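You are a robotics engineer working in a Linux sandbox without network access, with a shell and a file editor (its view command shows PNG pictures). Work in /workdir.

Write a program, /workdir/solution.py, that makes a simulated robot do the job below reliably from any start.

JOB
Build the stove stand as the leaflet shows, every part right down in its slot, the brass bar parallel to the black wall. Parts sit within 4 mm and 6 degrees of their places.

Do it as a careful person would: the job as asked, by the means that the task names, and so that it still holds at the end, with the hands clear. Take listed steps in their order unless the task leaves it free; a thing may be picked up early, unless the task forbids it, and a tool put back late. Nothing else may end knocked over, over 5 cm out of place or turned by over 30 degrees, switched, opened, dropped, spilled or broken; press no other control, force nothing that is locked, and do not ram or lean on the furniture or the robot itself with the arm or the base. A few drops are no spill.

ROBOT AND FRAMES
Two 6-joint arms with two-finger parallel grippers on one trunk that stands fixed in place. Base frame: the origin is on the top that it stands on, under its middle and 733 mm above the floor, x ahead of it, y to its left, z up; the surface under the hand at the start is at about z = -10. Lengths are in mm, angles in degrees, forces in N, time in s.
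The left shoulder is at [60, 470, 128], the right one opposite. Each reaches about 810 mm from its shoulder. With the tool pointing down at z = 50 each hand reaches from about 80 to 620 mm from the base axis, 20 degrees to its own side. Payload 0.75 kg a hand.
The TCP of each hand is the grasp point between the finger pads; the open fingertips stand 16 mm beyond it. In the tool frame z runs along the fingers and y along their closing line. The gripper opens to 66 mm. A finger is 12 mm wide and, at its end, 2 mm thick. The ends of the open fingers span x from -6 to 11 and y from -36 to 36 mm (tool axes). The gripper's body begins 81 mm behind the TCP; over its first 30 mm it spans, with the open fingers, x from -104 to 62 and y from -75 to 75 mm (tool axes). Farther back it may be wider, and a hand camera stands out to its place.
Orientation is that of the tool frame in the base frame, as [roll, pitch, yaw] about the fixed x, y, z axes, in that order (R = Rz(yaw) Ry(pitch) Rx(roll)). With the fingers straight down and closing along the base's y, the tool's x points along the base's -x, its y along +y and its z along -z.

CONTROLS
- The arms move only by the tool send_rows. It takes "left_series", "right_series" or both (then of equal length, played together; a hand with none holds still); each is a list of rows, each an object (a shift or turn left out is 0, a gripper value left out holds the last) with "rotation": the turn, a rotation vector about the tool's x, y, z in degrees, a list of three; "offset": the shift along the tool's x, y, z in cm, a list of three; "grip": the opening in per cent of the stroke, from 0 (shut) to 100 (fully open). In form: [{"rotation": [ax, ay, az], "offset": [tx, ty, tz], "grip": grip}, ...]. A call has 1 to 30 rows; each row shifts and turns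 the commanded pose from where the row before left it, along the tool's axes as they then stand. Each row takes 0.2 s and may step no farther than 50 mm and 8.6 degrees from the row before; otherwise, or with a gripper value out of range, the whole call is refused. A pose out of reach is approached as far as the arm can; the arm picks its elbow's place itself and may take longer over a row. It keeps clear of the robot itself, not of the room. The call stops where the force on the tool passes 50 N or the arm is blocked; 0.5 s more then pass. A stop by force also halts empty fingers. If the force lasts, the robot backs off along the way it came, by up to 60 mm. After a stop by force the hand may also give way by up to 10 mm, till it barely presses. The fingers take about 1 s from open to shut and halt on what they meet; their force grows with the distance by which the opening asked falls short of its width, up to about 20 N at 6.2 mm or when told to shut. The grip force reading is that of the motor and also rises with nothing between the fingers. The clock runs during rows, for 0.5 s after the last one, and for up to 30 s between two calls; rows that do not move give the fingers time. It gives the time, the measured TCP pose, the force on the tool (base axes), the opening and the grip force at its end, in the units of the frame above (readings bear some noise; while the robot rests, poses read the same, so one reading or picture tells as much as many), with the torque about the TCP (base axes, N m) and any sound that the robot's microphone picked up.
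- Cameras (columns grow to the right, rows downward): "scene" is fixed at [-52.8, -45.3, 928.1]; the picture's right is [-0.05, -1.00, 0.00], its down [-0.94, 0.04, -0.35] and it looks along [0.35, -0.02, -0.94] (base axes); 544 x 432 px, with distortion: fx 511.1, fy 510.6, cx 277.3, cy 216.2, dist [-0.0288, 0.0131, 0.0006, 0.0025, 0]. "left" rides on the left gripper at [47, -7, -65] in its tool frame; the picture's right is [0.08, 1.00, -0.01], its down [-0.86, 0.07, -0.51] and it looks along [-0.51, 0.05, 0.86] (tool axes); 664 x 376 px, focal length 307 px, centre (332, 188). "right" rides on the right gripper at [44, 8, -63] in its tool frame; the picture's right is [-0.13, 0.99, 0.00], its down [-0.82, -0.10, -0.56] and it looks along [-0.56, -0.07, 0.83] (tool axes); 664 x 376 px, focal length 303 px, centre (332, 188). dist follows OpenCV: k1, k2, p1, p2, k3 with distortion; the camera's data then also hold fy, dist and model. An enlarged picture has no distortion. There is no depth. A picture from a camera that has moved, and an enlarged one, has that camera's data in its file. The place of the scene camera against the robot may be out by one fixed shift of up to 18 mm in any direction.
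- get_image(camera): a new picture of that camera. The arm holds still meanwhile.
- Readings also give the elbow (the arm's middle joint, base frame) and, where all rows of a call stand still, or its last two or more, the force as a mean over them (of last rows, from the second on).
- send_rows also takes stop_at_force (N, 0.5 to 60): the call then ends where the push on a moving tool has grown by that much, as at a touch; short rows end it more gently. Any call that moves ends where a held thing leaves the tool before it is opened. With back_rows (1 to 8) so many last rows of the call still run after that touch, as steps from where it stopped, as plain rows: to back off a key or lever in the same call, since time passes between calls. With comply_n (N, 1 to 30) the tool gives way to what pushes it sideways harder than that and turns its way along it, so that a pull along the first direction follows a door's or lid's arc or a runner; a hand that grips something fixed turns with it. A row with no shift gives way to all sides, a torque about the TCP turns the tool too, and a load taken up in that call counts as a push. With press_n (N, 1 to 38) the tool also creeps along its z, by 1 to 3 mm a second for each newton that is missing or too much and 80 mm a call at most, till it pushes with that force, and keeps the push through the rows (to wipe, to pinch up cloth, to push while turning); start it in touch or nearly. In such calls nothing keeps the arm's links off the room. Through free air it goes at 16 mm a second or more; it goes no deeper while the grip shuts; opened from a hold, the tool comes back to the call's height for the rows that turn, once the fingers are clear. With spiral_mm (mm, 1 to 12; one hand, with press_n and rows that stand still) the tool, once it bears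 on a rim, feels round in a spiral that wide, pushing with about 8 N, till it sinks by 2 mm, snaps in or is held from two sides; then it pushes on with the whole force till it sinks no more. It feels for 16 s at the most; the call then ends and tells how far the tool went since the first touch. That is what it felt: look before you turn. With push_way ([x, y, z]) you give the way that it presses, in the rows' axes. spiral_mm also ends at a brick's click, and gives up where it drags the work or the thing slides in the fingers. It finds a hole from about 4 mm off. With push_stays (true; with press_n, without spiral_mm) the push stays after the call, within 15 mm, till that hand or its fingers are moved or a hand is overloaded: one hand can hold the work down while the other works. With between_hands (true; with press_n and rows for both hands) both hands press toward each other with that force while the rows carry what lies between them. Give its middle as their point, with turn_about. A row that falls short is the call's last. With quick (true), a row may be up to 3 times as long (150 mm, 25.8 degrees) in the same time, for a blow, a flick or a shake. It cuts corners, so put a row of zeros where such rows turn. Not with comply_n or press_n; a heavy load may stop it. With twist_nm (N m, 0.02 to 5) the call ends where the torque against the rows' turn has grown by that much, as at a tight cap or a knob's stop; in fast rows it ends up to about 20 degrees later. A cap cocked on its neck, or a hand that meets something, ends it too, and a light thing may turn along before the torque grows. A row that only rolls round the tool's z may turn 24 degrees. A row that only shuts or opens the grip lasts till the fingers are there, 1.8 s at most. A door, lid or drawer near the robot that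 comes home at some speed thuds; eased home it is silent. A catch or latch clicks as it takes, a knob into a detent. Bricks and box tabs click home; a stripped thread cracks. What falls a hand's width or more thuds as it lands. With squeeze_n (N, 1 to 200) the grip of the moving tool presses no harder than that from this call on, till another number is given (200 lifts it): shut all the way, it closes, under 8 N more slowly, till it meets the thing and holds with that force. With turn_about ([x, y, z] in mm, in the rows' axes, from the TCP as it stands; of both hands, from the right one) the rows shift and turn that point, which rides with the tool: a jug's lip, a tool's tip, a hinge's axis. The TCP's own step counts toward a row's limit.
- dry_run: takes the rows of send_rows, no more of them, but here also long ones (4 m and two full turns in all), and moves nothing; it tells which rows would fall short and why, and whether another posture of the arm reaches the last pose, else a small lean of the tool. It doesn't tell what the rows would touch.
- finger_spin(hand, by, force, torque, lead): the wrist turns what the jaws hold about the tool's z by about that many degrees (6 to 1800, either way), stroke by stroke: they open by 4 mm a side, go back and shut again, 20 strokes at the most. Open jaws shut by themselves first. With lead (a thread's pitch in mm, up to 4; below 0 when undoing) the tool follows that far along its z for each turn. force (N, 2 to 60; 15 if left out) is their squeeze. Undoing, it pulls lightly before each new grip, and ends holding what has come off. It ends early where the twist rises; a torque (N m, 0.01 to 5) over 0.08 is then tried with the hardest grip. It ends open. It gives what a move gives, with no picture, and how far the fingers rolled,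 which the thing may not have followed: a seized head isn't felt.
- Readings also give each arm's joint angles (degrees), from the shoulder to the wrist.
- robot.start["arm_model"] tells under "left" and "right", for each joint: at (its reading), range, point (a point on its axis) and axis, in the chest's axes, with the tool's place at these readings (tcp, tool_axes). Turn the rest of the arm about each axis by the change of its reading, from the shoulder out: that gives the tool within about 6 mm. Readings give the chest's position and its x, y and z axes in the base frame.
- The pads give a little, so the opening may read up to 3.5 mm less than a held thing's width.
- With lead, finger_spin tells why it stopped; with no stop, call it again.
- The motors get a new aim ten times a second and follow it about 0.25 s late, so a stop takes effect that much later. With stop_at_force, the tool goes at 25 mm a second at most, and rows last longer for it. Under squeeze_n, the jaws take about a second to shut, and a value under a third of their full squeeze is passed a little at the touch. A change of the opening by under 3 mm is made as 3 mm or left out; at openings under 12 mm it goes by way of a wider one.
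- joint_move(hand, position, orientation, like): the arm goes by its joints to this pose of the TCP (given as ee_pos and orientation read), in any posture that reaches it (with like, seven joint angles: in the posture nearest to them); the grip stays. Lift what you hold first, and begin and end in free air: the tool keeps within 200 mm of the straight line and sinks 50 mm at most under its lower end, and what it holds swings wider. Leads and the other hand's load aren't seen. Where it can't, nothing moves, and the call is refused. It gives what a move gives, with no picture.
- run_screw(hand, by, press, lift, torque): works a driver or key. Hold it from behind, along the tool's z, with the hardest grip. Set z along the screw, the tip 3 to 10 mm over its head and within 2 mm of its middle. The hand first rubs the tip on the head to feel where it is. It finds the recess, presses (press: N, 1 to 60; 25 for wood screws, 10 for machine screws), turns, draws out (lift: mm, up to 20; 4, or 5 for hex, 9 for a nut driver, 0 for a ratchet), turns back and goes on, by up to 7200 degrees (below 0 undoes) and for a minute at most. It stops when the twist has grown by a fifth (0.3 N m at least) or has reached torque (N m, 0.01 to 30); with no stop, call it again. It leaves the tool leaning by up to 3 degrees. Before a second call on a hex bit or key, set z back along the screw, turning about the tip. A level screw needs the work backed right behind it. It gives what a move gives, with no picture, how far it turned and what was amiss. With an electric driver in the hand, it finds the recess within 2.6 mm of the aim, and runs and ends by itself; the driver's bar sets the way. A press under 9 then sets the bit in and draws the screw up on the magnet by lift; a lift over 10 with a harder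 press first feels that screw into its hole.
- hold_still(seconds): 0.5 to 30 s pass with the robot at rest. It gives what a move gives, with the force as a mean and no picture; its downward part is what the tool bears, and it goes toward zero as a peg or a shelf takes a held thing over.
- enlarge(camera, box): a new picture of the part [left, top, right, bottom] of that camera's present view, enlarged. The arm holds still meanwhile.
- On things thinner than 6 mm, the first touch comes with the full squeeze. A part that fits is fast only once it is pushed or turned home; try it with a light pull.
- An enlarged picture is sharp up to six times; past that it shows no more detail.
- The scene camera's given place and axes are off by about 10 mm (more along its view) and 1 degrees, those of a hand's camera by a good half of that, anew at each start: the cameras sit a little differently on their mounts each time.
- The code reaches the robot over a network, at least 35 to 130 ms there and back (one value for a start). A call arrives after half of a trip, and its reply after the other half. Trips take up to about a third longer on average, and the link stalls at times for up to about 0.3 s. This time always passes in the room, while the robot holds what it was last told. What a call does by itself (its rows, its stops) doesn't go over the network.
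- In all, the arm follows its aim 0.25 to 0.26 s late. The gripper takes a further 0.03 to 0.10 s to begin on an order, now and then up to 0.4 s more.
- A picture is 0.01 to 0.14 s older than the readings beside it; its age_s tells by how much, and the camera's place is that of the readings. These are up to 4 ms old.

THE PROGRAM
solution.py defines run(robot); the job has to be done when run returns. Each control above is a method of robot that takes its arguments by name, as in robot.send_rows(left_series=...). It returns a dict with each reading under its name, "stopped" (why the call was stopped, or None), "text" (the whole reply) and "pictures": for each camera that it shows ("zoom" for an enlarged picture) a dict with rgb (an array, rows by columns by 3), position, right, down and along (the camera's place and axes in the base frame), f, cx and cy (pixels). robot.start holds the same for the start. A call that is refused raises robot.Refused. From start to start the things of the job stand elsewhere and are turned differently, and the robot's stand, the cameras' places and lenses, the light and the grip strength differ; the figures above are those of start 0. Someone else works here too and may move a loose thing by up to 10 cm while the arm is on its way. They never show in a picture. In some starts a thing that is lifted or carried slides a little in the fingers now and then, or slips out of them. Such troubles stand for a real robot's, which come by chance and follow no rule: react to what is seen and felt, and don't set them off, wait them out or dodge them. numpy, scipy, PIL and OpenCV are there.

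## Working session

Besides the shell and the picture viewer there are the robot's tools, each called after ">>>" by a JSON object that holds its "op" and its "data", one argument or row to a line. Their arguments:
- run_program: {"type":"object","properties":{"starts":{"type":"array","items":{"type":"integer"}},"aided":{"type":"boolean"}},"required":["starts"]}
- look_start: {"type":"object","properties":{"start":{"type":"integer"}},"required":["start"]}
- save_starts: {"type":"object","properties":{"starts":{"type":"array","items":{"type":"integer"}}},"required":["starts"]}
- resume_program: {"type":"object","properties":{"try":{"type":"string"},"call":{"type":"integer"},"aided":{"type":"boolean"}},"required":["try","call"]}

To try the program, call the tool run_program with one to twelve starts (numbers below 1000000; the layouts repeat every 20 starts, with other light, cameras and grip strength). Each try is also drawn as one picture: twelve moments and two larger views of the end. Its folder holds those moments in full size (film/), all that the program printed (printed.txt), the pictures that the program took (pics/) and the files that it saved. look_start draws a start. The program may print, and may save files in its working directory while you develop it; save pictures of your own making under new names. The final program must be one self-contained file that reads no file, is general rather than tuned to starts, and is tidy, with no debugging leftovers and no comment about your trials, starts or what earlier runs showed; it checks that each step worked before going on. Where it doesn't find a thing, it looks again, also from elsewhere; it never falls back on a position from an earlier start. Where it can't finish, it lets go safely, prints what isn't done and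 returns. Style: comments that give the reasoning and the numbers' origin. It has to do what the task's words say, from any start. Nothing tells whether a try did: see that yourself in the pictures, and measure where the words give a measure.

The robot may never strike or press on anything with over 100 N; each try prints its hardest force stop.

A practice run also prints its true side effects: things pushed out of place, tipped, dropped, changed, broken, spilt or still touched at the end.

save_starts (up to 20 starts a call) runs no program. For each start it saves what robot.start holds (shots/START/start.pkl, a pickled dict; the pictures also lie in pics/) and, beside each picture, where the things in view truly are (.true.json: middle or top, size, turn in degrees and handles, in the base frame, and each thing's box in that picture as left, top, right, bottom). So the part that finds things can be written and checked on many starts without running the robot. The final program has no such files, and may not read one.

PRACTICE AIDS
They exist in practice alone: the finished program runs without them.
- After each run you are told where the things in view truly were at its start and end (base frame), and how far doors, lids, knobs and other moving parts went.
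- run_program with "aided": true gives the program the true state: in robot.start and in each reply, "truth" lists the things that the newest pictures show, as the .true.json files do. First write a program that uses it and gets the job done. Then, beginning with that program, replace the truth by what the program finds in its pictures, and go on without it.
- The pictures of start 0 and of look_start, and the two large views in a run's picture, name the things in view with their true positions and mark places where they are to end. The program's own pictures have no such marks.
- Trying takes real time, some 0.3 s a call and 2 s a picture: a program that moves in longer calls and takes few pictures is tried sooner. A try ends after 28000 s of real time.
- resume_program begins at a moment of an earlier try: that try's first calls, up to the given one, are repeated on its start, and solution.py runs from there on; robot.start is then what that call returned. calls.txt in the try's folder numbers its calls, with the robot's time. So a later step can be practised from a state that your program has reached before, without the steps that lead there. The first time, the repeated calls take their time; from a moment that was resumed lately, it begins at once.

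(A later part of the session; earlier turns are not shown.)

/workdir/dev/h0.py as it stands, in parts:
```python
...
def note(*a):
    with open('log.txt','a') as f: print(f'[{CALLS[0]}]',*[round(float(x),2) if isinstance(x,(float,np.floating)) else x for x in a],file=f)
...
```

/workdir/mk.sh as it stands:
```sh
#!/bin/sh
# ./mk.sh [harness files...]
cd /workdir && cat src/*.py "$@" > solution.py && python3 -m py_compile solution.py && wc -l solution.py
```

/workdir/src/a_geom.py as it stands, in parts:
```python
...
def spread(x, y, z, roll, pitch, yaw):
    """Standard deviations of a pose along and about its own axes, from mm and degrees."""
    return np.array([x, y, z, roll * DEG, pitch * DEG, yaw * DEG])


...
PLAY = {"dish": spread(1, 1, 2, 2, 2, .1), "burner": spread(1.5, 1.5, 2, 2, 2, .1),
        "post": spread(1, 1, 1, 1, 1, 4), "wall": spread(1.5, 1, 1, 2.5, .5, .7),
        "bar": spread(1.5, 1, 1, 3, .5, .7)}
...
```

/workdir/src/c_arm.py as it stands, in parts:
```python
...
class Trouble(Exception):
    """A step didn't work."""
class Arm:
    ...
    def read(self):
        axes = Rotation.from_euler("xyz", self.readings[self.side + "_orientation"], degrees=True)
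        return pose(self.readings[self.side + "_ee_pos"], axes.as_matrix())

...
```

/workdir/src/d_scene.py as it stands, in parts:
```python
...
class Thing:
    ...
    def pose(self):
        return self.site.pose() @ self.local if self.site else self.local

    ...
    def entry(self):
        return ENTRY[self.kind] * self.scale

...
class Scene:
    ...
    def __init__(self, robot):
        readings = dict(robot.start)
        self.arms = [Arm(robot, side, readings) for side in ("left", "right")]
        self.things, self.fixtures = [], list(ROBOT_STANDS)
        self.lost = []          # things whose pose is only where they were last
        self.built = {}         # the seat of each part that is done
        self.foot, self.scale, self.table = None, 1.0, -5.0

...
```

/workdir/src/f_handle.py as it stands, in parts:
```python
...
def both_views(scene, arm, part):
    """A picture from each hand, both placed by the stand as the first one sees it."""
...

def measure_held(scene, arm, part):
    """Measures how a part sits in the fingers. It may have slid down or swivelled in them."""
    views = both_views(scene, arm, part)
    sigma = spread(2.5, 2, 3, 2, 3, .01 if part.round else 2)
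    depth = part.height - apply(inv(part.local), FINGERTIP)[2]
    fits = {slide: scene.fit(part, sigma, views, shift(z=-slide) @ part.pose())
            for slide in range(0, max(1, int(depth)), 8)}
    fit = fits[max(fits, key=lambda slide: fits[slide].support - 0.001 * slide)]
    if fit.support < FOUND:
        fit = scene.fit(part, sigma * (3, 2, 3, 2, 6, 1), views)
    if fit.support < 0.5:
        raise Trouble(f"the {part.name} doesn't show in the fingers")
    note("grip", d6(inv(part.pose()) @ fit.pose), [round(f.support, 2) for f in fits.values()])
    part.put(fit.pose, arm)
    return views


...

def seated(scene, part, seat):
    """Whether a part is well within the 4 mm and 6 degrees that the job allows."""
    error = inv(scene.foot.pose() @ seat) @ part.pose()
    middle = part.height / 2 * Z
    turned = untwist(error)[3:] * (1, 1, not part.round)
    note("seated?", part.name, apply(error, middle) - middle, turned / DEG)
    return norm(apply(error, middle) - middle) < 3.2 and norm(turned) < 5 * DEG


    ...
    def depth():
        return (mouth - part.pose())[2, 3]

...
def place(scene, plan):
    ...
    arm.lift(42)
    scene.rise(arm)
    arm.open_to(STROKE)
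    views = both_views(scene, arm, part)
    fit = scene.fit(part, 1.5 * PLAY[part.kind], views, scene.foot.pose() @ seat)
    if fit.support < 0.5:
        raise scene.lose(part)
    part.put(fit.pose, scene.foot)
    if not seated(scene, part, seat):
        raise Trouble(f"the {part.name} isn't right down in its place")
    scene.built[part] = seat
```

View /tmp/m.png

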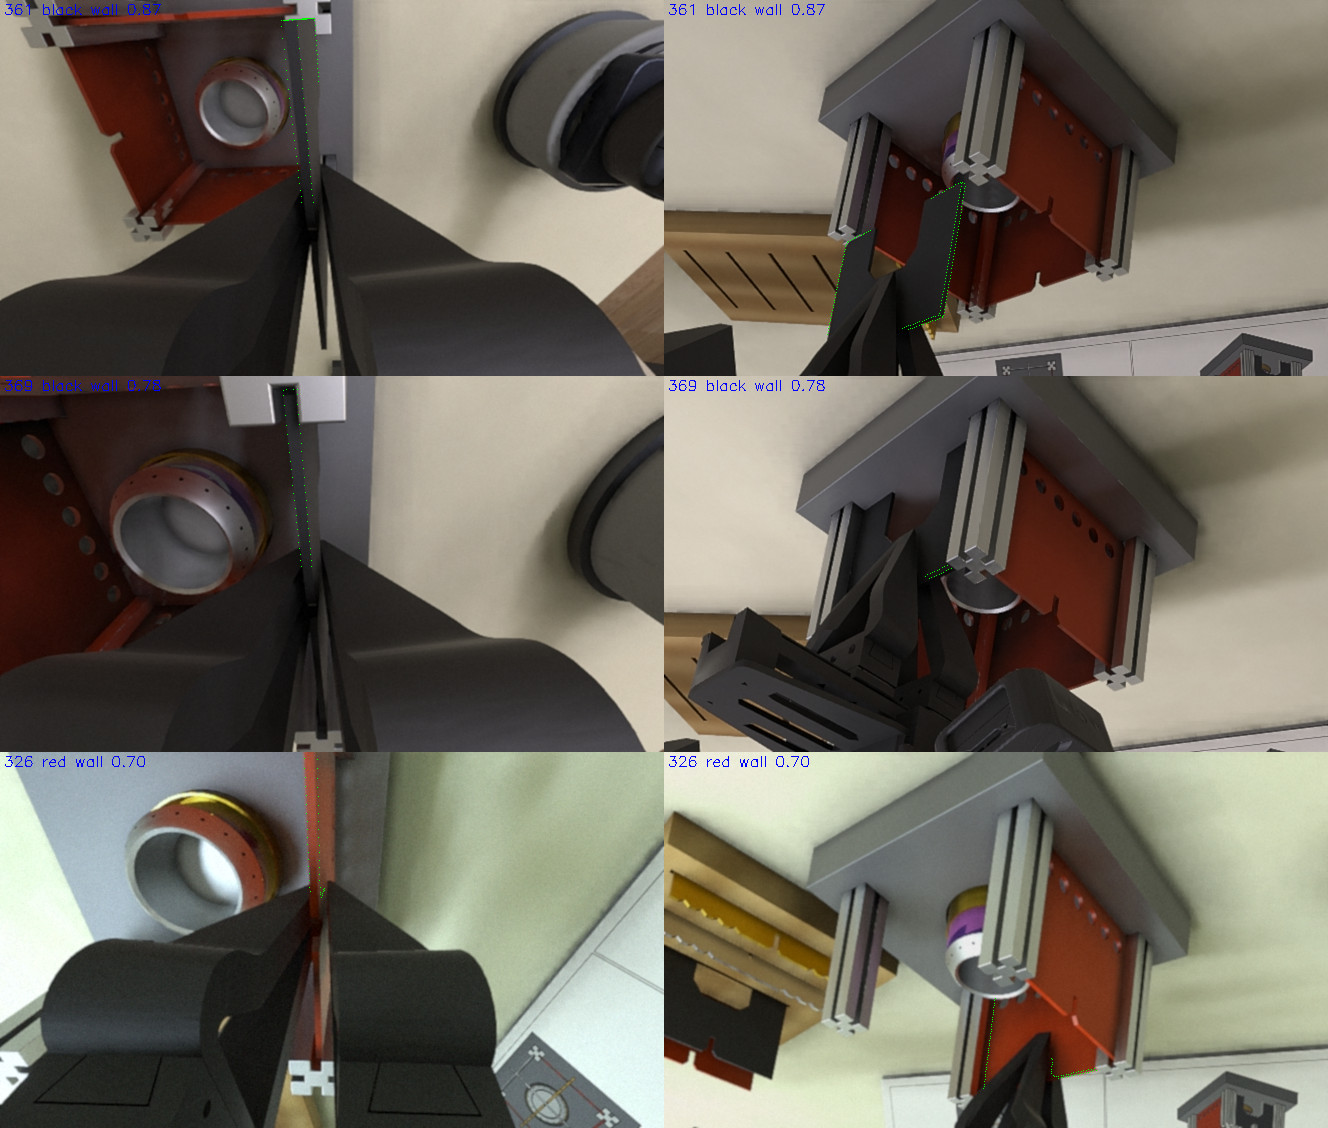

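```bash
cd /workdir && python3 - <<'EOF'
import re
p='src/f_handle.py';s=open(p).read()
s=s.replace('''            for slide in range(0, max(1, int(depth)), 8)}
    fit = fits[max(fits, key=lambda slide: fits[slide].support - 0.001 * slide)]''','''            for slide in range(-8, max(1, int(depth)), 8)}
    fit = fits[max(fits, key=lambda slide: fits[slide].support - 0.001 * abs(slide))]''')
s=s.replace('''def seated(scene, part, seat):
    """Whether a part is well within the 4 mm and 6 degrees that the job allows."""
    error = inv(scene.foot.pose() @ seat) @ part.pose()''','''def seated(scene, part, seat, T):
    """Whether a part at T is well within the 4 mm and 6 degrees that the job allows."""
    error = inv(scene.foot.pose() @ seat) @ T''')
s=s.replace('''    measure_held(scene, arm, part)
    return seated(scene, part, seat)
''','''    if part.entry() - depth() > 3:
        return False
    # A part that is caught can slide or swivel in the fingers while the hand goes on down. Few of
    # its edges show now, so another pose has to fit clearly better to be believed.
    views = both_views(scene, arm, part)
    home = scene.fit(part, PLAY[part.kind] / 2, views, scene.foot.pose() @ seat)
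    other = scene.fit(part, spread(4, 1, 6, 1, 10, .01), views)
    note("home?", home.support, other.support)
    return home.support > max(0.4, other.support - 0.15) and seated(scene, part, seat, home.pose)
''')
s=s.replace('''    if not seated(scene, part, seat):
        raise Trouble(f"the {part.name} isn't right''','''    if not seated(scene, part, seat, fit.pose):
        raise Trouble(f"the {part.name} isn't right''')
open(p,'w').write(s)
p='src/d_scene.py';s=open(p).read()
s=s.replace('''        self.built = {}         # the seat of each part that is done
''','''        self.steps = []         # the name and the seat of each part, in the leaflet's order
        self.built = {}         # the seat of each part that is done
''')
open(p,'w').write(s)
EOF
./mk.sh dev/h0.py
cat > sumr.sh <<'EOF'
#!/bin/sh
# ./sumr.sh 021
for d in runs/$1_start*; do echo "== $d $(tail -1 $d/printed.txt) | entries $(grep -c 'ENTRY' $d/log.txt) fails $(grep 'ENTRY' $d/log.txt | grep False | awk '{printf "%s%s ",$3,$1}')"; grep -E "TROUBLE|REPLY|DRAG|DROPPED" $d/log.txt | cut -c1-170; done
EOF
chmod +x sumr.sh
```

```text
1777 solution.py
```

>>> {"op": "run_program", "data": {
  "starts": [61,71,73,76,77,67,72,74,60,63,65,66]
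}}

```text
start 61: the program ran to its end; ended at 567 s after 337 calls; force stops 3, the hardest at 51 N; side effects: none; picture: runs/021_start61/film.png
truly, at the start (base frame, mm): cast foot middle [421.0, -88.0, 5.0], turned -92.0 degrees; priming dish middle [223.0, 110.0, 0.0], turned 136.0 degrees; purple burner middle [201.0, 9.0, 12.0], turned 35.0 degrees; grooved post middle [403.0, 249.0, 51.0], turned 97.0 degrees; grooved post middle [410.0, 192.0, 51.0], turned -80.0 degrees; grooved post middle [417.0, 135.0, 51.0], turned -80.0 degrees; grooved post middle [423.0, 78.0, 51.0], turned 97.0 degrees; vented wall middle [257.0, -464.0, 38.0], turned 163.0 degrees; vented wall middle [270.0, -423.0, 38.0], turned 163.0 degrees; vented wall middle [283.0, -381.0, 38.0], turned 163.0 degrees; port wall middle [295.0, -342.0, 38.0], turned 163.0 degrees; brass cross bar middle [321.0, -257.0, 18.0], turned 163.0 degrees; steel cross bar middle [309.0, -298.0, 18.0], turned -17.0 degrees; post holder middle [413.0, 163.0, 4.0], turned -83.0 degrees; plate holder middle [289.0, -360.0, 3.0], turned -107.0 degrees; leaflet middle [693.0, 9.0, 134.0], turned -104.0 degrees
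truly, at the end (base frame, mm): cast foot middle [329.0, -105.0, 5.0], turned -52.0 degrees; priming dish middle [330.0, -105.0, 21.0], turned -98.0 degrees; purple burner middle [331.0, -105.0, 35.0], turned 40.0 degrees; grooved post middle [403.0, 249.0, 51.0], turned 97.0 degrees; grooved post middle [410.0, 192.0, 51.0], turned -80.0 degrees; grooved post middle [417.0, 135.0, 51.0], turned -80.0 degrees; grooved post middle [423.0, 78.0, 51.0], turned 97.0 degrees; vented wall middle [257.0, -464.0, 38.0], turned 163.0 degrees; vented wall middle [270.0, -423.0, 38.0], turned 163.0 degrees; vented wall middle [283.0, -381.0, 38.0], turned 163.0 degrees; port wall middle [295.0, -342.0, 38.0], turned 163.0 degrees; brass cross bar middle [321.0, -257.0, 18.0], turned 163.0 degrees; steel cross bar middle [309.0, -298.0, 18.0], turned -17.0 degrees; plate holder middle [289.0, -360.0, 3.0], turned -107.0 degrees; post holder middle [413.0, 163.0, 4.0], turned -83.0 degrees
Not done: stopped in row 4 (right hand): the force on the tool passed its limit at 51 N (the readings are from after the stop).

start 71: the program ran to its end; ended at 788 s after 501 calls; force stops 0; side effects: none; picture: runs/021_start71/film.png
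truly, at the start (base frame, mm): cast foot middle [439.0, -70.0, 3.0], turned -114.0 degrees; priming dish middle [205.0, 181.0, -1.0], turned -153.0 degrees; purple burner middle [465.0, 371.0, 9.0], turned 177.0 degrees; grooved post middle [569.0, 194.0, 44.0], turned 152.0 degrees; grooved post middle [543.0, 151.0, 44.0], turned -31.0 degrees; grooved post middle [517.0, 108.0, 44.0], turned 59.0 degrees; grooved post middle [491.0, 66.0, 44.0], turned -28.0 degrees; vented wall middle [399.0, -416.0, 32.0], turned -175.0 degrees; vented wall middle [395.0, -378.0, 32.0], turned -176.0 degrees; vented wall middle [392.0, -340.0, 32.0], turned -175.0 degrees; port wall middle [389.0, -304.0, 32.0], turned -175.0 degrees; brass cross bar middle [383.0, -226.0, 14.0], turned -175.0 degrees; steel cross bar middle [386.0, -264.0, 14.0], turned -175.0 degrees; plate holder middle [391.0, -321.0, 1.0], turned -85.0 degrees
truly, at the end (base frame, mm): cast foot middle [253.0, -31.0, 3.0], turned -127.0 degrees; priming dish middle [253.0, -30.0, 17.0], turned 111.0 degrees; purple burner middle [253.0, -30.0, 29.0], turned -96.0 degrees; grooved post middle [326.0, -20.0, 43.0], turned 143.0 degrees; grooved post middle [264.0, -104.0, 43.0], turned -37.0 degrees; grooved post middle [180.0, -41.0, 43.0], turned 53.0 degrees; grooved post middle [243.0, 42.0, 43.0], turned -37.0 degrees; vented wall middle [284.0, 11.0, 50.0], turned 143.0 degrees; vented wall middle [295.0, -63.0, 50.0], turned -127.0 degrees; vented wall middle [221.0, -72.0, 50.0], turned -37.0 degrees; port wall middle [211.0, 1.0, 50.0], turned -127.0 degrees; brass cross bar middle [253.0, -31.0, 84.0], turned -127.0 degrees; steel cross bar middle [253.0, -31.0, 84.0], turned -37.0 degrees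; plate holder middle [388.0, -329.0, 1.0], turned -85.0 degrees
The stand is built.

start 73: the program ran to its end; ended at 859 s after 502 calls; force stops 0; side effects: none; picture: runs/021_start73/film.png
truly, at the start (base frame, mm): cast foot middle [408.0, -60.0, 5.0], turned -93.0 degrees; priming dish middle [224.0, -74.0, 1.0], turned -83.0 degrees; purple burner middle [271.0, 376.0, 10.0], turned -78.0 degrees; grooved post middle [254.0, 275.0, 43.0], turned 179.0 degrees; grooved post middle [255.0, 228.0, 43.0], turned 91.0 degrees; grooved post middle [255.0, 181.0, 43.0], turned -95.0 degrees; grooved post middle [256.0, 134.0, 43.0], turned 177.0 degrees; vented wall middle [405.0, -414.0, 32.0], turned 169.0 degrees; vented wall middle [412.0, -379.0, 32.0], turned 169.0 degrees; vented wall middle [419.0, -344.0, 32.0], turned 169.0 degrees; port wall middle [426.0, -309.0, 32.0], turned 169.0 degrees; brass cross bar middle [440.0, -239.0, 15.0], turned 169.0 degrees; steel cross bar middle [433.0, -274.0, 15.0], turned 169.0 degrees; post holder middle [255.0, 204.0, 4.0], turned -89.0 degrees; leaflet middle [617.0, 11.0, 120.0], turned -92.0 degrees; plate holder middle [423.0, -326.0, 3.0], turned -101.0 degrees
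truly, at the end (base frame, mm): cast foot middle [320.0, -12.0, 5.0], turned -75.0 degrees; priming dish middle [321.0, -12.0, 18.0], turned -67.0 degrees; purple burner middle [320.0, -12.0, 29.0], turned 61.0 degrees; grooved post middle [286.0, -72.0, 42.0], turned -165.0 degrees; grooved post middle [260.0, 22.0, 42.0], turned 105.0 degrees; grooved post middle [354.0, 48.0, 42.0], turned -75.0 degrees; grooved post middle [380.0, -46.0, 42.0], turned 15.0 degrees; vented wall middle [308.0, 36.0, 49.0], turned 15.0 degrees; vented wall middle [368.0, 2.0, 49.0], turned 105.0 degrees; vented wall middle [334.0, -58.0, 49.0], turned -165.0 degrees; port wall middle [273.0, -24.0, 49.0], turned -75.0 degrees; brass cross bar middle [321.0, -10.0, 80.0], turned -75.0 degrees; steel cross bar middle [321.0, -11.0, 80.0], turned -164.0 degrees; plate holder middle [421.0, -335.0, 3.0], turned -101.0 degrees; post holder middle [254.0, 206.0, 4.0], turned -90.0 degrees
The stand is built.

start 76: the program ran to its end; ended at 794 s after 502 calls; force stops 0; side effects: none; picture: runs/021_start76/film.png
truly, at the start (base frame, mm): cast foot middle [360.0, -19.0, 11.0], turned 80.0 degrees; priming dish middle [365.0, 411.0, 6.0], turned -5.0 degrees; purple burner middle [197.0, 299.0, 17.0], turned -39.0 degrees; grooved post middle [418.0, 293.0, 56.0], turned 82.0 degrees; grooved post middle [409.0, 238.0, 56.0], turned -98.0 degrees; grooved post middle [400.0, 182.0, 56.0], turned -4.0 degrees; grooved post middle [391.0, 126.0, 56.0], turned -15.0 degrees; vented wall middle [198.0, -359.0, 43.0], turned 152.0 degrees; vented wall middle [217.0, -321.0, 43.0], turned 152.0 degrees; vented wall middle [237.0, -283.0, 43.0], turned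 152.0 degrees; port wall middle [257.0, -245.0, 43.0], turned 152.0 degrees; brass cross bar middle [297.0, -169.0, 23.0], turned 152.0 degrees; steel cross bar middle [277.0, -207.0, 23.0], turned 152.0 degrees; plate holder middle [247.0, -264.0, 8.0], turned -118.0 degrees; post holder middle [404.0, 210.0, 10.0], turned -99.0 degrees; leaflet middle [687.0, -159.0, 135.0], turned -101.0 degrees
truly, at the end (base frame, mm): cast foot middle [332.0, -10.0, 11.0], turned 89.0 degrees; priming dish middle [333.0, -11.0, 26.0], turned 26.0 degrees; purple burner middle [334.0, -12.0, 40.0], turned -99.0 degrees; grooved post middle [390.0, -70.0, 55.0], turned 179.0 degrees; grooved post middle [273.0, -68.0, 55.0], turned -1.0 degrees; grooved post middle [392.0, 48.0, 55.0], turned 179.0 degrees; grooved post middle [275.0, 49.0, 55.0], turned -91.0 degrees; vented wall middle [391.0, -10.0, 64.0], turned 89.0 degrees; vented wall middle [332.0, -69.0, 64.0], turned 179.0 degrees; vented wall middle [333.0, 48.0, 64.0], turned 179.0 degrees; port wall middle [273.0, -10.0, 64.0], turned -91.0 degrees; brass cross bar middle [333.0, -11.0, 102.0], turned 90.0 degrees; steel cross bar middle [333.0, -10.0, 102.0], turned 0.0 degrees; plate holder middle [242.0, -272.0, 8.0], turned -117.0 degrees; post holder middle [404.0, 211.0, 10.0], turned -99.0 degrees
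The stand is built.

start 77: the program ran to its end; ended at 385 s after 237 calls; force stops 0; side effects: none; picture: runs/021_start77/film.png
truly, at the start (base frame, mm): cast foot middle [370.0, 126.0, 6.0], turned -167.0 degrees; priming dish middle [231.0, 152.0, 2.0], turned 112.0 degrees; purple burner middle [183.0, 319.0, 12.0], turned 11.0 degrees; grooved post middle [273.0, 416.0, 45.0], turned 93.0 degrees; grooved post middle [279.0, 368.0, 45.0], turned 104.0 degrees; grooved post middle [286.0, 320.0, 45.0], turned 98.0 degrees; grooved post middle [293.0, 272.0, 45.0], turned 98.0 degrees; vented wall middle [323.0, -254.0, 34.0], turned -168.0 degrees; vented wall middle [315.0, -217.0, 34.0], turned -168.0 degrees; vented wall middle [307.0, -181.0, 34.0], turned -168.0 degrees; port wall middle [300.0, -147.0, 34.0], turned -168.0 degrees; brass cross bar middle [284.0, -73.0, 16.0], turned -168.0 degrees; steel cross bar middle [292.0, -109.0, 16.0], turned -168.0 degrees; plate holder middle [303.0, -163.0, 4.0], turned -78.0 degrees; leaflet middle [606.0, 26.0, 135.0], turned -78.0 degrees; post holder middle [283.0, 344.0, 5.0], turned -82.0 degrees
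truly, at the end (base frame, mm): cast foot middle [201.0, 41.0, 6.0], turned -154.0 degrees; priming dish middle [201.0, 41.0, 19.0], turned 143.0 degrees; purple burner middle [201.0, 42.0, 31.0], turned 132.0 degrees; grooved post middle [272.0, 417.0, 45.0], turned 93.0 degrees; grooved post middle [177.0, -26.0, 44.0], turned 26.0 degrees; grooved post middle [286.0, 320.0, 45.0], turned 98.0 degrees; grooved post middle [293.0, 272.0, 45.0], turned 98.0 degrees; vented wall middle [323.0, -254.0, 34.0], turned -168.0 degrees; vented wall middle [315.0, -217.0, 34.0], turned -168.0 degrees; vented wall middle [307.0, -181.0, 34.0], turned -168.0 degrees; port wall middle [300.0, -147.0, 34.0], turned -168.0 degrees; brass cross bar middle [284.0, -73.0, 16.0], turned -168.0 degrees; steel cross bar middle [292.0, -109.0, 16.0], turned -168.0 degrees; plate holder middle [303.0, -163.0, 4.0], turned -78.0 degrees; post holder middle [283.0, 344.0, 5.0], turned -82.0 degrees; leaflet middle [606.0, 26.0, 135.0], turned -78.0 degrees
DROPPED post [275. 367.   2.] 231

start 67: the program ran to its end; ended at 1072 s after 651 calls; force stops 0; side effects: none; picture: runs/021_start67/film.png
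truly, at the start (base frame, mm): cast foot middle [193.0, -54.0, 11.0], turned -167.0 degrees; priming dish middle [317.0, 187.0, 6.0], turned -123.0 degrees; purple burner middle [576.0, 395.0, 17.0], turned -70.0 degrees; grooved post middle [452.0, 181.0, 54.0], turned 104.0 degrees; grooved post middle [470.0, 130.0, 54.0], turned 110.0 degrees; grooved post middle [489.0, 80.0, 54.0], turned -63.0 degrees; grooved post middle [508.0, 29.0, 54.0], turned 110.0 degrees; vented wall middle [425.0, -332.0, 42.0], turned 5.0 degrees; vented wall middle [421.0, -291.0, 42.0], turned -174.0 degrees; vented wall middle [417.0, -250.0, 42.0], turned -174.0 degrees; port wall middle [413.0, -209.0, 42.0], turned -174.0 degrees; brass cross bar middle [405.0, -128.0, 22.0], turned -174.0 degrees; steel cross bar middle [409.0, -168.0, 22.0], turned 6.0 degrees; plate holder middle [415.0, -230.0, 8.0], turned -84.0 degrees; post holder middle [480.0, 105.0, 9.0], turned -70.0 degrees; leaflet middle [673.0, -62.0, 131.0], turned -100.0 degrees
truly, at the end (base frame, mm): cast foot middle [193.0, -54.0, 11.0], turned -167.0 degrees; priming dish middle [193.0, -55.0, 26.0], turned -173.0 degrees; purple burner middle [193.0, -55.0, 39.0], turned -148.0 degrees; grooved post middle [261.0, -95.0, 53.0], turned 103.0 degrees; grooved post middle [151.0, -122.0, 53.0], turned 103.0 degrees; grooved post middle [235.0, 14.0, 53.0], turned -167.0 degrees; grooved post middle [125.0, -12.0, 53.0], turned 13.0 degrees; vented wall middle [181.0, 1.0, 61.0], turned 14.0 degrees; vented wall middle [247.0, -40.0, 61.0], turned -76.0 degrees; vented wall middle [207.0, -108.0, 61.0], turned -167.0 degrees; port wall middle [138.0, -66.0, 61.0], turned -77.0 degrees; brass cross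 bar middle [194.0, -51.0, 98.0], turned -77.0 degrees; steel cross bar middle [194.0, -52.0, 98.0], turned 13.0 degrees; plate holder middle [412.0, -237.0, 8.0], turned -84.0 degrees
The stand is built.

start 72: the program ran to its end; ended at 283 s after 167 calls; force stops 0; side effects: none; picture: runs/021_start72/film.png
truly, at the start (base frame, mm): cast foot middle [240.0, 3.0, 4.0], turned 105.0 degrees; priming dish middle [-50.0, 280.0, 1.0], turned 109.0 degrees; purple burner middle [107.0, -4.0, 10.0], turned -16.0 degrees; grooved post middle [226.0, 343.0, 42.0], turned 93.0 degrees; grooved post middle [229.0, 297.0, 42.0], turned 93.0 degrees; grooved post middle [231.0, 250.0, 42.0], turned -81.0 degrees; grooved post middle [234.0, 204.0, 42.0], turned 93.0 degrees; vented wall middle [374.0, -293.0, 31.0], turned -152.0 degrees; vented wall middle [357.0, -262.0, 31.0], turned -152.0 degrees; vented wall middle [340.0, -231.0, 31.0], turned -152.0 degrees; port wall middle [324.0, -201.0, 31.0], turned -152.0 degrees; brass cross bar middle [290.0, -137.0, 15.0], turned -152.0 degrees; steel cross bar middle [307.0, -169.0, 15.0], turned -152.0 degrees; plate holder middle [332.0, -215.0, 3.0], turned -62.0 degrees; leaflet middle [474.0, 98.0, 125.0], turned -75.0 degrees; post holder middle [230.0, 274.0, 3.0], turned -87.0 degrees
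truly, at the end (base frame, mm): cast foot middle [240.0, 3.0, 4.0], turned 105.0 degrees; priming dish middle [240.0, 3.0, 17.0], turned 153.0 degrees; purple burner middle [240.0, 2.0, 29.0], turned 35.0 degrees; grooved post middle [225.0, 344.0, 42.0], turned 93.0 degrees; grooved post middle [228.0, 298.0, 42.0], turned 93.0 degrees; grooved post middle [230.0, 251.0, 42.0], turned -85.0 degrees; grooved post middle [299.0, -31.0, 41.0], turned 106.0 degrees; vented wall middle [374.0, -293.0, 31.0], turned -152.0 degrees; vented wall middle [357.0, -262.0, 31.0], turned -152.0 degrees; vented wall middle [340.0, -231.0, 31.0], turned -152.0 degrees; port wall middle [324.0, -201.0, 31.0], turned -152.0 degrees; brass cross bar middle [290.0, -137.0, 15.0], turned -152.0 degrees; steel cross bar middle [307.0, -169.0, 15.0], turned -152.0 degrees; plate holder middle [332.0, -215.0, 3.0], turned -62.0 degrees; post holder middle [229.0, 274.0, 3.0], turned -87.0 degrees; leaflet middle [474.0, 98.0, 125.0], turned -75.0 degrees
DROPPED post [225. 249.  37.] 161

start 74: the program ran to its end; ended at 662 s after 419 calls; force stops 0; side effects: ss bar1 is still touched; picture: runs/021_start74/film.png
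truly, at the start (base frame, mm): cast foot middle [216.0, -110.0, 8.0], turned 34.0 degrees; priming dish middle [372.0, -136.0, 4.0], turned 53.0 degrees; purple burner middle [444.0, -51.0, 14.0], turned -9.0 degrees; grooved post middle [283.0, 196.0, 49.0], turned -12.0 degrees; grooved post middle [271.0, 147.0, 49.0], turned 77.0 degrees; grooved post middle [260.0, 98.0, 49.0], turned 75.0 degrees; grooved post middle [248.0, 49.0, 49.0], turned 74.0 degrees; vented wall middle [235.0, -540.0, 37.0], turned 169.0 degrees; vented wall middle [242.0, -502.0, 37.0], turned 169.0 degrees; vented wall middle [249.0, -465.0, 37.0], turned 169.0 degrees; port wall middle [256.0, -427.0, 37.0], turned 169.0 degrees; brass cross bar middle [271.0, -352.0, 19.0], turned 169.0 degrees; steel cross bar middle [263.0, -390.0, 19.0], turned 169.0 degrees; plate holder middle [253.0, -446.0, 6.0], turned -101.0 degrees; post holder middle [266.0, 123.0, 7.0], turned -103.0 degrees
truly, at the end (base frame, mm): cast foot middle [152.0, -45.0, 8.0], turned 59.0 degrees; priming dish middle [153.0, -46.0, 22.0], turned 114.0 degrees; purple burner middle [154.0, -45.0, 34.0], turned 24.0 degrees; grooved post middle [80.0, -64.0, 48.0], turned -31.0 degrees; grooved post middle [134.0, 26.0, 48.0], turned -31.0 degrees; grooved post middle [224.0, -27.0, 48.0], turned 149.0 degrees; grooved post middle [170.0, -117.0, 48.0], turned 60.0 degrees; vented wall middle [235.0, -540.0, 37.0], turned 169.0 degrees; vented wall middle [126.0, -91.0, 55.0], turned 149.0 degrees; vented wall middle [197.0, -71.0, 55.0], turned -121.0 degrees; port wall middle [179.0, 0.0, 55.0], turned 149.0 degrees; brass cross bar middle [271.0, -351.0, 19.0], turned 169.0 degrees; steel cross bar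 middle [327.0, -467.0, 286.0], turned -180.0 degrees; plate holder middle [253.0, -445.0, 6.0], turned -101.0 degrees
Not done: the black wall doesn't show in the fingers.

start 60: the program ran to its end; ended at 695 s after 424 calls; force stops 0; side effects: ss bar1 is still touched; picture: runs/021_start60/film.png
truly, at the start (base frame, mm): cast foot middle [267.0, -64.0, 1.0], turned 10.0 degrees; grooved post middle [365.0, 222.0, 36.0], turned 96.0 degrees; grooved post middle [369.0, 178.0, 36.0], turned 96.0 degrees; grooved post middle [373.0, 135.0, 36.0], turned -172.0 degrees; grooved post middle [378.0, 91.0, 36.0], turned -82.0 degrees; vented wall middle [348.0, -411.0, 26.0], turned 164.0 degrees; vented wall middle [357.0, -379.0, 26.0], turned 164.0 degrees; vented wall middle [366.0, -347.0, 26.0], turned 164.0 degrees; port wall middle [375.0, -317.0, 26.0], turned 164.0 degrees; brass cross bar middle [394.0, -252.0, 10.0], turned 164.0 degrees; steel cross bar middle [385.0, -283.0, 10.0], turned 164.0 degrees; leaflet middle [538.0, 54.0, 115.0], turned -91.0 degrees; post holder middle [371.0, 156.0, 0.0], turned -84.0 degrees; plate holder middle [371.0, -331.0, -1.0], turned -106.0 degrees
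truly, at the end (base frame, mm): cast foot middle [254.0, -45.0, 1.0], turned 11.0 degrees; priming dish middle [253.0, -46.0, 13.0], turned 170.0 degrees; purple burner middle [254.0, -46.0, 23.0], turned 129.0 degrees; grooved post middle [217.0, -98.0, 35.0], turned 10.0 degrees; grooved post middle [201.0, -9.0, 35.0], turned 101.0 degrees; grooved post middle [307.0, -82.0, 35.0], turned 11.0 degrees; grooved post middle [290.0, 7.0, 35.0], turned -80.0 degrees; vented wall middle [245.0, 0.0, 42.0], turned -169.0 degrees; vented wall middle [298.0, -37.0, 42.0], turned -79.0 degrees; vented wall middle [263.0, -90.0, 42.0], turned -169.0 degrees; port wall middle [374.0, -320.0, 26.0], turned 164.0 degrees; brass cross bar middle [391.0, -258.0, 10.0], turned 164.0 degrees; steel cross bar middle [318.0, -469.0, 289.0], turned 180.0 degrees; plate holder middle [368.0, -338.0, -1.0], turned -106.0 degrees; post holder middle [366.0, 163.0, 0.0], turned -85.0 degrees
Not done: the black wall doesn't show in the fingers.

start 63: the program ran to its end; ended at 347 s after 201 calls; force stops 0; side effects: none; picture: runs/021_start63/film.png
truly, at the start (base frame, mm): cast foot middle [225.0, 63.0, 10.0], turned 76.0 degrees; priming dish middle [286.0, 240.0, 6.0], turned -148.0 degrees; purple burner middle [365.0, -65.0, 16.0], turned 161.0 degrees; grooved post middle [442.0, 282.0, 51.0], turned 58.0 degrees; grooved post middle [420.0, 236.0, 51.0], turned 149.0 degrees; grooved post middle [399.0, 190.0, 51.0], turned 65.0 degrees; grooved post middle [377.0, 144.0, 51.0], turned 161.0 degrees; vented wall middle [228.0, -330.0, 39.0], turned 166.0 degrees; vented wall middle [238.0, -292.0, 39.0], turned 166.0 degrees; vented wall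 middle [247.0, -255.0, 39.0], turned 166.0 degrees; port wall middle [257.0, -218.0, 39.0], turned 166.0 degrees; brass cross bar middle [276.0, -143.0, 21.0], turned 166.0 degrees; steel cross bar middle [267.0, -180.0, 21.0], turned 166.0 degrees; plate holder middle [252.0, -236.0, 8.0], turned -104.0 degrees; post holder middle [409.0, 213.0, 9.0], turned -115.0 degrees; leaflet middle [648.0, 28.0, 136.0], turned -112.0 degrees
truly, at the end (base frame, mm): cast foot middle [204.0, 6.0, 10.0], turned 98.0 degrees; priming dish middle [203.0, 5.0, 24.0], turned -116.0 degrees; purple burner middle [202.0, 5.0, 36.0], turned -15.0 degrees; grooved post middle [442.0, 282.0, 51.0], turned 58.0 degrees; grooved post middle [420.0, 236.0, 51.0], turned 149.0 degrees; grooved post middle [399.0, 190.0, 51.0], turned 65.0 degrees; grooved post middle [377.0, 144.0, 51.0], turned 161.0 degrees; vented wall middle [228.0, -330.0, 39.0], turned 166.0 degrees; vented wall middle [238.0, -292.0, 39.0], turned 166.0 degrees; vented wall middle [247.0, -255.0, 39.0], turned 166.0 degrees; port wall middle [257.0, -218.0, 39.0], turned 166.0 degrees; brass cross bar middle [276.0, -143.0, 21.0], turned 166.0 degrees; steel cross bar middle [267.0, -180.0, 21.0], turned 166.0 degrees; plate holder middle [252.0, -236.0, 8.0], turned -104.0 degrees; post holder middle [409.0, 213.0, 9.0], turned -115.0 degrees
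Not done: the post holder isn't where it should be.

start 65: the program ran to its end; ended at 729 s after 451 calls; force stops 0; side effects: none; picture: runs/021_start65/film.png
truly, at the start (base frame, mm): cast foot middle [185.0, 61.0, 8.0], turned -69.0 degrees; priming dish middle [164.0, 254.0, 4.0], turned 169.0 degrees; purple burner middle [355.0, 39.0, 13.0], turned -81.0 degrees; grooved post middle [377.0, 327.0, 47.0], turned 77.0 degrees; grooved post middle [366.0, 280.0, 47.0], turned 77.0 degrees; grooved post middle [355.0, 233.0, 47.0], turned 77.0 degrees; grooved post middle [344.0, 186.0, 47.0], turned 161.0 degrees; vented wall middle [267.0, -311.0, 36.0], turned 166.0 degrees; vented wall middle [276.0, -276.0, 36.0], turned 166.0 degrees; vented wall middle [285.0, -240.0, 36.0], turned 166.0 degrees; port wall middle [294.0, -205.0, 36.0], turned 166.0 degrees; brass cross bar middle [312.0, -134.0, 18.0], turned 166.0 degrees; steel cross bar middle [303.0, -169.0, 18.0], turned 166.0 degrees; plate holder middle [289.0, -222.0, 6.0], turned -104.0 degrees; post holder middle [360.0, 257.0, 7.0], turned -103.0 degrees; leaflet middle [586.0, 136.0, 125.0], turned -93.0 degrees
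truly, at the end (base frame, mm): cast foot middle [180.0, 42.0, 8.0], turned -61.0 degrees; priming dish middle [181.0, 42.0, 21.0], turned 172.0 degrees; purple burner middle [182.0, 42.0, 33.0], turned -82.0 degrees; grooved post middle [161.0, -26.0, 46.0], turned 29.0 degrees; grooved post middle [249.0, 23.0, 46.0], turned 29.0 degrees; grooved post middle [112.0, 62.0, 46.0], turned 29.0 degrees; grooved post middle [200.0, 111.0, 46.0], turned 119.0 degrees; vented wall middle [156.0, 85.0, 53.0], turned -151.0 degrees; vented wall middle [224.0, 66.0, 53.0], turned 119.0 degrees; vented wall middle [204.0, -2.0, 53.0], turned -151.0 degrees; port wall middle [136.0, 18.0, 53.0], turned -61.0 degrees; brass cross bar middle [180.0, 43.0, 86.0], turned -61.0 degrees; steel cross bar middle [181.0, 43.0, 86.0], turned -151.0 degrees; post holder middle [356.0, 260.0, 7.0], turned -103.0 degrees; plate holder middle [287.0, -229.0, 6.0], turned -104.0 degrees
The stand is built.

start 66: the program ran to its end; ended at 762 s after 469 calls; force stops 0; side effects: none; picture: runs/021_start66/film.png
truly, at the start (base frame, mm): cast foot middle [276.0, 18.0, 5.0], turned 22.0 degrees; priming dish middle [388.0, 102.0, 1.0], turned 10.0 degrees; purple burner middle [150.0, 275.0, 11.0], turned -116.0 degrees; grooved post middle [348.0, 326.0, 46.0], turned 104.0 degrees; grooved post middle [360.0, 277.0, 46.0], turned 104.0 degrees; grooved post middle [373.0, 228.0, 46.0], turned 104.0 degrees; grooved post middle [385.0, 178.0, 46.0], turned -161.0 degrees; vented wall middle [414.0, -363.0, 34.0], turned -143.0 degrees; vented wall middle [391.0, -331.0, 34.0], turned -143.0 degrees; vented wall middle [368.0, -300.0, 34.0], turned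 -143.0 degrees; port wall middle [345.0, -269.0, 34.0], turned -143.0 degrees; brass cross bar middle [299.0, -207.0, 16.0], turned -143.0 degrees; steel cross bar middle [322.0, -238.0, 16.0], turned -143.0 degrees; plate holder middle [356.0, -285.0, 3.0], turned -53.0 degrees; post holder middle [366.0, 252.0, 4.0], turned -76.0 degrees; leaflet middle [699.0, -8.0, 140.0], turned -77.0 degrees
truly, at the end (base frame, mm): cast foot middle [276.0, 18.0, 5.0], turned 22.0 degrees; priming dish middle [275.0, 18.0, 19.0], turned 65.0 degrees; purple burner middle [274.0, 18.0, 31.0], turned -123.0 degrees; grooved post middle [304.0, 86.0, 45.0], turned 22.0 degrees; grooved post middle [206.0, 46.0, 45.0], turned 112.0 degrees; grooved post middle [247.0, -52.0, 45.0], turned 112.0 degrees; grooved post middle [345.0, -11.0, 45.0], turned -158.0 degrees; vented wall middle [296.0, -31.0, 53.0], turned -158.0 degrees; vented wall middle [256.0, 67.0, 53.0], turned 22.0 degrees; vented wall middle [325.0, 39.0, 53.0], turned 113.0 degrees; port wall middle [226.0, -2.0, 53.0], turned -67.0 degrees; brass cross bar middle [276.0, 20.0, 87.0], turned -68.0 degrees; steel cross bar middle [276.0, 19.0, 87.0], turned -158.0 degrees; plate holder middle [356.0, -286.0, 3.0], turned -54.0 degrees; post holder middle [360.0, 257.0, 4.0], turned -76.0 degrees
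The stand is built.
```

```bash
cd /workdir && ./sumr.sh 021; grep slots runs/021_*/log.txt | sed 's/np.float64//g' | cut -c1-220
```

```text
== runs/021_start60 Not done: the black wall doesn't show in the fingers. | entries 9 fails 
[129] DRAG 8.25 -10.0 [-45.25  45.25  11.31] [-13.83  24.93   0.     0.01   0.    -4.26]
[380] TROUBLE the fingers missed the black wall
[393] TROUBLE the fingers missed the black wall
[409] TROUBLE the black wall doesn't show in the fingers
[413] TROUBLE the black wall doesn't show in the fingers
[417] TROUBLE the black wall doesn't show in the fingers
[421] TROUBLE the black wall doesn't show in the fingers
== runs/021_start61 Not done: stopped in row 4 (right hand): the force on the tool passed its limit at 51 N (the readings are from after the stop). | entries 2 fails 
[74] DRAG 138.19 70.55 [-59.33  59.33  14.83] [-95.81  -3.6    0.     0.     0.    24.66]
[87] REPLY 165.6 stopped in row 3 (right hand): the arm was blocked (hand on something outside); the commanded pose is now the measured one []
[88] TROUBLE stopped in row 3 (right hand): the arm was blocked (hand on something outside)
[91] DRAG 137.62 66.76 [-59.33  59.33  14.83] [-104.84   -3.83   -0.02   -0.01    0.22   26.2 ]
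[93] TROUBLE the foot isn't where it should be
[99] DRAG 118.44 70.18 [-59.33  59.33  14.83] [-59.76  22.99  -0.21  -0.03   0.01   9.74]
[110] REPLY 199.2 stopped in row 4 (right hand): the arm was blocked (hand on something outside); the commanded pose is now the measured one []
[111] TROUBLE stopped in row 4 (right hand): the arm was blocked (hand on something outside)
[114] DRAG 116.61 68.71 [-59.33 -59.33  14.83] [-51.1   62.14  -0.43   0.06  -0.2  -34.79]
[123] REPLY 220.7 stopped in row 4 (right hand): the arm was blocked (hand on something outside); the commanded pose is now the measured one []
[124] TROUBLE stopped in row 4 (right hand): the arm was blocked (hand on something outside)
[127] DRAG 100.62 70.91 [-59.33  59.33  14.83] [-31.73  23.34  -0.06  -0.01  -0.     2.42]
[137] REPLY 243.2 stopped in row 3 (right hand): the arm was blocked (hand on something outside); the commanded pose is now the measured one []
[138] TROUBLE stopped in row 3 (right hand): the arm was blocked (hand on something outside)
[141] DRAG 99.97 73.58 [-59.33  59.33  14.83] [-33.51  16.6   -0.22  -0.02   0.02   4.91]
[185] DRAG 91.37 50.2 [59.33 59.33 14.83] [ 4.54 47.94 -0.23 -0.04  0.06 12.32]
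[196] DRAG 91.93 50.29 [59.33 59.33 14.83] [ 4.41 47.89 -0.12 -0.06  0.04 12.35]
[234] DRAG 80.05 1.66 [-59.33  59.33  14.83] [-127.7   111.87   -1.02   -0.01    0.02    2.94]
[244] REPLY 410.7 stopped in row 4 (right hand): the arm was blocked (hand on something outside); the commanded pose is now the measured one []
[245] TROUBLE stopped in row 4 (right hand): the arm was blocked (hand on something outside)
[249] DRAG 78.99 0.64 [-59.33  59.33  14.83] [-127.84  111.7    -0.98   -0.      0.02    2.98]
[251] TROUBLE the foot isn't where it should be
[257] DRAG 80.94 -5.5 [-59.33  59.33  14.83] [-42.75 104.47  -0.12   0.02  -0.01 -13.9 ]
[266] REPLY 443.2 stopped in row 4 (right hand): the force on the tool passed its limit at 50 N (the readings are from after the stop); the commanded pose is now the meas
[267] TROUBLE stopped in row 4 (right hand): the force on the tool passed its limit at 50 N (the readings are from after the stop)
[270] DRAG 78.99 -5.5 [-59.33  59.33  14.83] [-42.32 104.52  -0.12   0.04   0.   -14.  ]
[283] DRAG 84.89 -5.5 [-59.33  59.33  14.83] [-40.31 104.69  -0.33   0.05  -0.03 -14.54]
[293] REPLY 485.6 stopped in row 4 (right hand): the arm was blocked (hand on something outside); the commanded pose is now the measured one []
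[294] TROUBLE stopped in row 4 (right hand): the arm was blocked (hand on something outside)
[298] DRAG 83.37 -5.5 [-59.33  59.33  14.83] [-39.94 104.69  -0.42   0.01  -0.06 -14.65]
[307] REPLY 508.3 stopped in row 4 (right hand): the force on the tool passed its limit at 50 N (the readings are from after the stop); the commanded pose is now the meas
[308] TROUBLE stopped in row 4 (right hand): the force on the tool passed its limit at 50 N (the readings are from after the stop)
[311] DRAG 83.59 -5.5 [-59.33  59.33  14.83] [-37.7  104.75  -0.72  -0.09  -0.14 -15.28]
[323] DRAG 89.96 -5.0 [-59.33  59.33  14.83] [-11.36 110.46  -0.36   0.07  -0.07 -23.05]
[331] REPLY 546.3 stopped in row 4 (right hand): the force on the tool passed its limit at 51 N (the readings are from after the stop); the commanded pose is now the meas
[332] TROUBLE stopped in row 4 (right hand): the force on the tool passed its limit at 51 N (the readings are from after the stop)
== runs/021_start63 Not done: the post holder isn't where it should be. | entries 2 fails 
[122] DRAG 76.78 -7.0 [-52.37  52.37  13.09] [-72.15   0.65   0.08   0.02  -0.03  20.91]
[147] TROUBLE the post holder isn't where it should be
[157] TROUBLE the post holder isn't where it should be
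[167] TROUBLE the post holder isn't where it should be
[177] TROUBLE the post holder isn't where it should be
[187] TROUBLE the post holder isn't where it should be
[197] TROUBLE the post holder isn't where it should be
== runs/021_start65 The stand is built. | entries 13 fails bar[435] 
[119] DRAG 20.14 -9.91 [-50.09 -50.09  12.52] [ -8.33 -24.97   0.01   0.01   0.     5.9 ]
== runs/021_start66 The stand is built. | entries 15 fails bar[431] bar[438] bar[446] 
== runs/021_start67 The stand is built. | entries 36 fails bar[428] bar[439] bar[449] bar[459] bar[467] bar[479] bar[485] bar[493] bar[499] bar[505] bar[513] bar[524] bar[532] bar[541] bar[552] bar[562] bar[570] bar[585] bar[594] bar[606] bar[616] bar[623] 
[468] TROUBLE the steel bar doesn't go in
[514] TROUBLE the steel bar doesn't go in
[571] TROUBLE the steel bar doesn't go in
[631] TROUBLE the steel bar doesn't go in
== runs/021_start71 The stand is built. | entries 14 fails bar[478] bar[484] 
[72] DRAG 116.95 2.79 [-51.79  51.79  12.95] [-16.4  169.42   0.     0.     0.   -32.15]
[95] TROUBLE the dish isn't where it should be
[155] DRAG 56.49 -5.0 [-51.79  51.79  12.95] [-56.69 112.12  -0.09   0.02   0.   -12.96]
[174] DRAG 22.22 -9.19 [-51.79 -51.79  12.95] [-22.47  11.63   0.     0.01   0.02 -12.17]
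== runs/021_start72 DROPPED post [225. 249.  37.] 161 | entries 3 fails 
[158] REPLY 270.3 stopped in row 7 (left hand): the held thing left the tool; the commanded pose is now the measured one []
[159] TROUBLE stopped in row 7 (left hand): the held thing left the tool
[161] DROPPED post [224.98 249.41  37.14]
== runs/021_start73 The stand is built. | entries 15 fails bar[478] bar[486] 
[125] DRAG 91.8 -5.5 [48.58 48.58 12.15] [ 39.47 105.65   0.59  -0.11  -0.05  17.01]
[145] DRAG 12.34 -10.0 [48.58 48.58 12.15] [15.59 24.49  0.07 -0.02  0.    3.21]
== runs/021_start74 Not done: the black wall doesn't show in the fingers. | entries 9 fails 
[122] DRAG 53.61 3.1 [52.02 52.02 13.01] [-19.46  88.13  -0.15  -0.11   0.03  30.79]
[140] DRAG 25.0 0.51 [ 52.02 -52.02  13.01] [14.4  26.76  0.03 -0.05  0.01 15.43]
[374] TROUBLE the fingers missed the black wall
[387] TROUBLE the fingers missed the black wall
[404] TROUBLE the black wall doesn't show in the fingers
[408] TROUBLE the black wall doesn't show in the fingers
[412] TROUBLE the black wall doesn't show in the fingers
[416] TROUBLE the black wall doesn't show in the fingers
== runs/021_start76 The stand is built. | entries 15 fails post[191] 
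[121] DRAG 55.02 36.86 [58.26 58.26 14.57] [ 2.96 31.38  0.02 -0.01 -0.    8.64]
[135] DRAG 34.88 31.33 [-58.26  58.26  14.57] [-6.24 24.54 -0.02 -0.01 -0.01 -5.66]
[470] TROUBLE the steel bar isn't right down in its place
== runs/021_start77 DROPPED post [275. 367.   2.] 231 | entries 3 fails 
[123] DRAG 125.58 47.06 [-50.31 -50.31  12.58] [-62.58 -64.67   0.3   -0.     0.     0.54]
[141] DRAG 54.39 9.7 [-50.31  50.31  12.58] [-161.77   25.93   -0.28   -0.04    0.06   29.26]
[159] DRAG 37.9 6.97 [-50.31 -50.31  12.58] [-69.71   4.99  -0.15   0.05  -0.03 -22.94]
[218] TROUBLE the post holder isn't where it should be
[229] TROUBLE the post isn't where it should be
[231] DROPPED post [274.95 366.96   2.28]
runs/021_start60/log.txt:[64] slots [(0.99, (1.0)), (0.95, (1.0)), (0.96, (1.0)), (0.59, (0.0)), (0.72, (0.0)), (0.52, (0.0))] [(0.0), (0.0)] [95, 19] [57, -57, -19, -95]
runs/021_start61/log.txt:[68] slots [(0.79, (0.825)), (0.99, (1.0)), (0.97, (0.975)), (0.83, (0.0)), (0.7, (0.0)), (0.27, (0.0))] [(0.0), (1.0)] [95, 57] [19, -95, -19, -57]
runs/021_start63/log.txt:[64] slots [(0.57, (0.425)), (0.98, (0.975)), (0.96, (0.95)), (0.84, (0.0)), (0.59, (0.0)), (0.21, (0.0))] [(0.0), (0.0)] [95, -95] [57, 19, -19, -57]
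runs/021_start65/log.txt:[64] slots [(0.94, (0.975)), (0.97, (0.95)), (0.92, (0.925)), (0.95, (0.0)), (0.49, (0.0)), (0.0, (0.0))] [(0.0), (1.0)] [95, 57] [19, -19, -57, -95]
runs/021_start66/log.txt:[64] slots [(0.67, (0.0)), (0.73, (0.0)), (0.84, (0.0)), (0.95, (0.95)), (0.98, (0.95)), (0.94, (0.5))] [(0.0), (1.0)] [-95, -57] [-19, 95, 19, 57]
runs/021_start67/log.txt:[64] slots [(0.38, (0.0)), (0.61, (0.0)), (0.82, (0.0)), (0.96, (1.0)), (1.0, (1.0)), (0.98, (0.975))] [(0.1), (1.0)] [-95, -57] [-19, 95, 19, 57]
runs/021_start71/log.txt:[66] slots [(0.32, (0.0)), (0.53, (0.0)), (0.92, (0.0)), (0.98, (1.0)), (0.98, (1.0)), (0.98, (0.675))] [(0.0), (1.0)] [-95, -57] [-19, 95, 19, 57]
runs/021_start72/log.txt:[66] slots [(0.38, (0.0)), (0.51, (0.0)), (0.73, (0.0)), (0.89, (1.0)), (0.99, (1.0)), (0.94, (0.875))] [(0.0), (1.0)] [-95, -57] [-19, 95, 19, 57]
runs/021_start73/log.txt:[66] slots [(1.0, (1.0)), (0.97, (1.0)), (0.9, (1.0)), (0.58, (0.0)), (0.58, (0.0)), (0.38, (0.0))] [(0.0), (1.0)] [95, 57] [19, -19, -57, -95]
runs/021_start74/log.txt:[66] slots [(0.0, (0.1)), (0.97, (0.825)), (0.98, (0.95)), (0.99, (0.0)), (0.75, (0.0)), (0.37, (0.0))] [(0.0), (0.0)] [-95, 95] [57, 19, -57, -19]
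runs/021_start76/log.txt:[66] slots [(0.9, (0.975)), (0.96, (0.975)), (0.92, (0.975)), (0.57, (0.0)), (0.5, (0.0)), (0.34, (0.0))] [(0.0), (0.775)] [95, 57] [19, -95, -19, -57]
runs/021_start77/log.txt:[67] slots [(0.27, (0.0)), (0.61, (0.0)), (0.8, (0.0)), (0.99, (0.95)), (0.98, (1.0)), (0.92, (1.0))] [(0.0), (1.0)] [-95, -57] [-19, 19, 95, 57]
```

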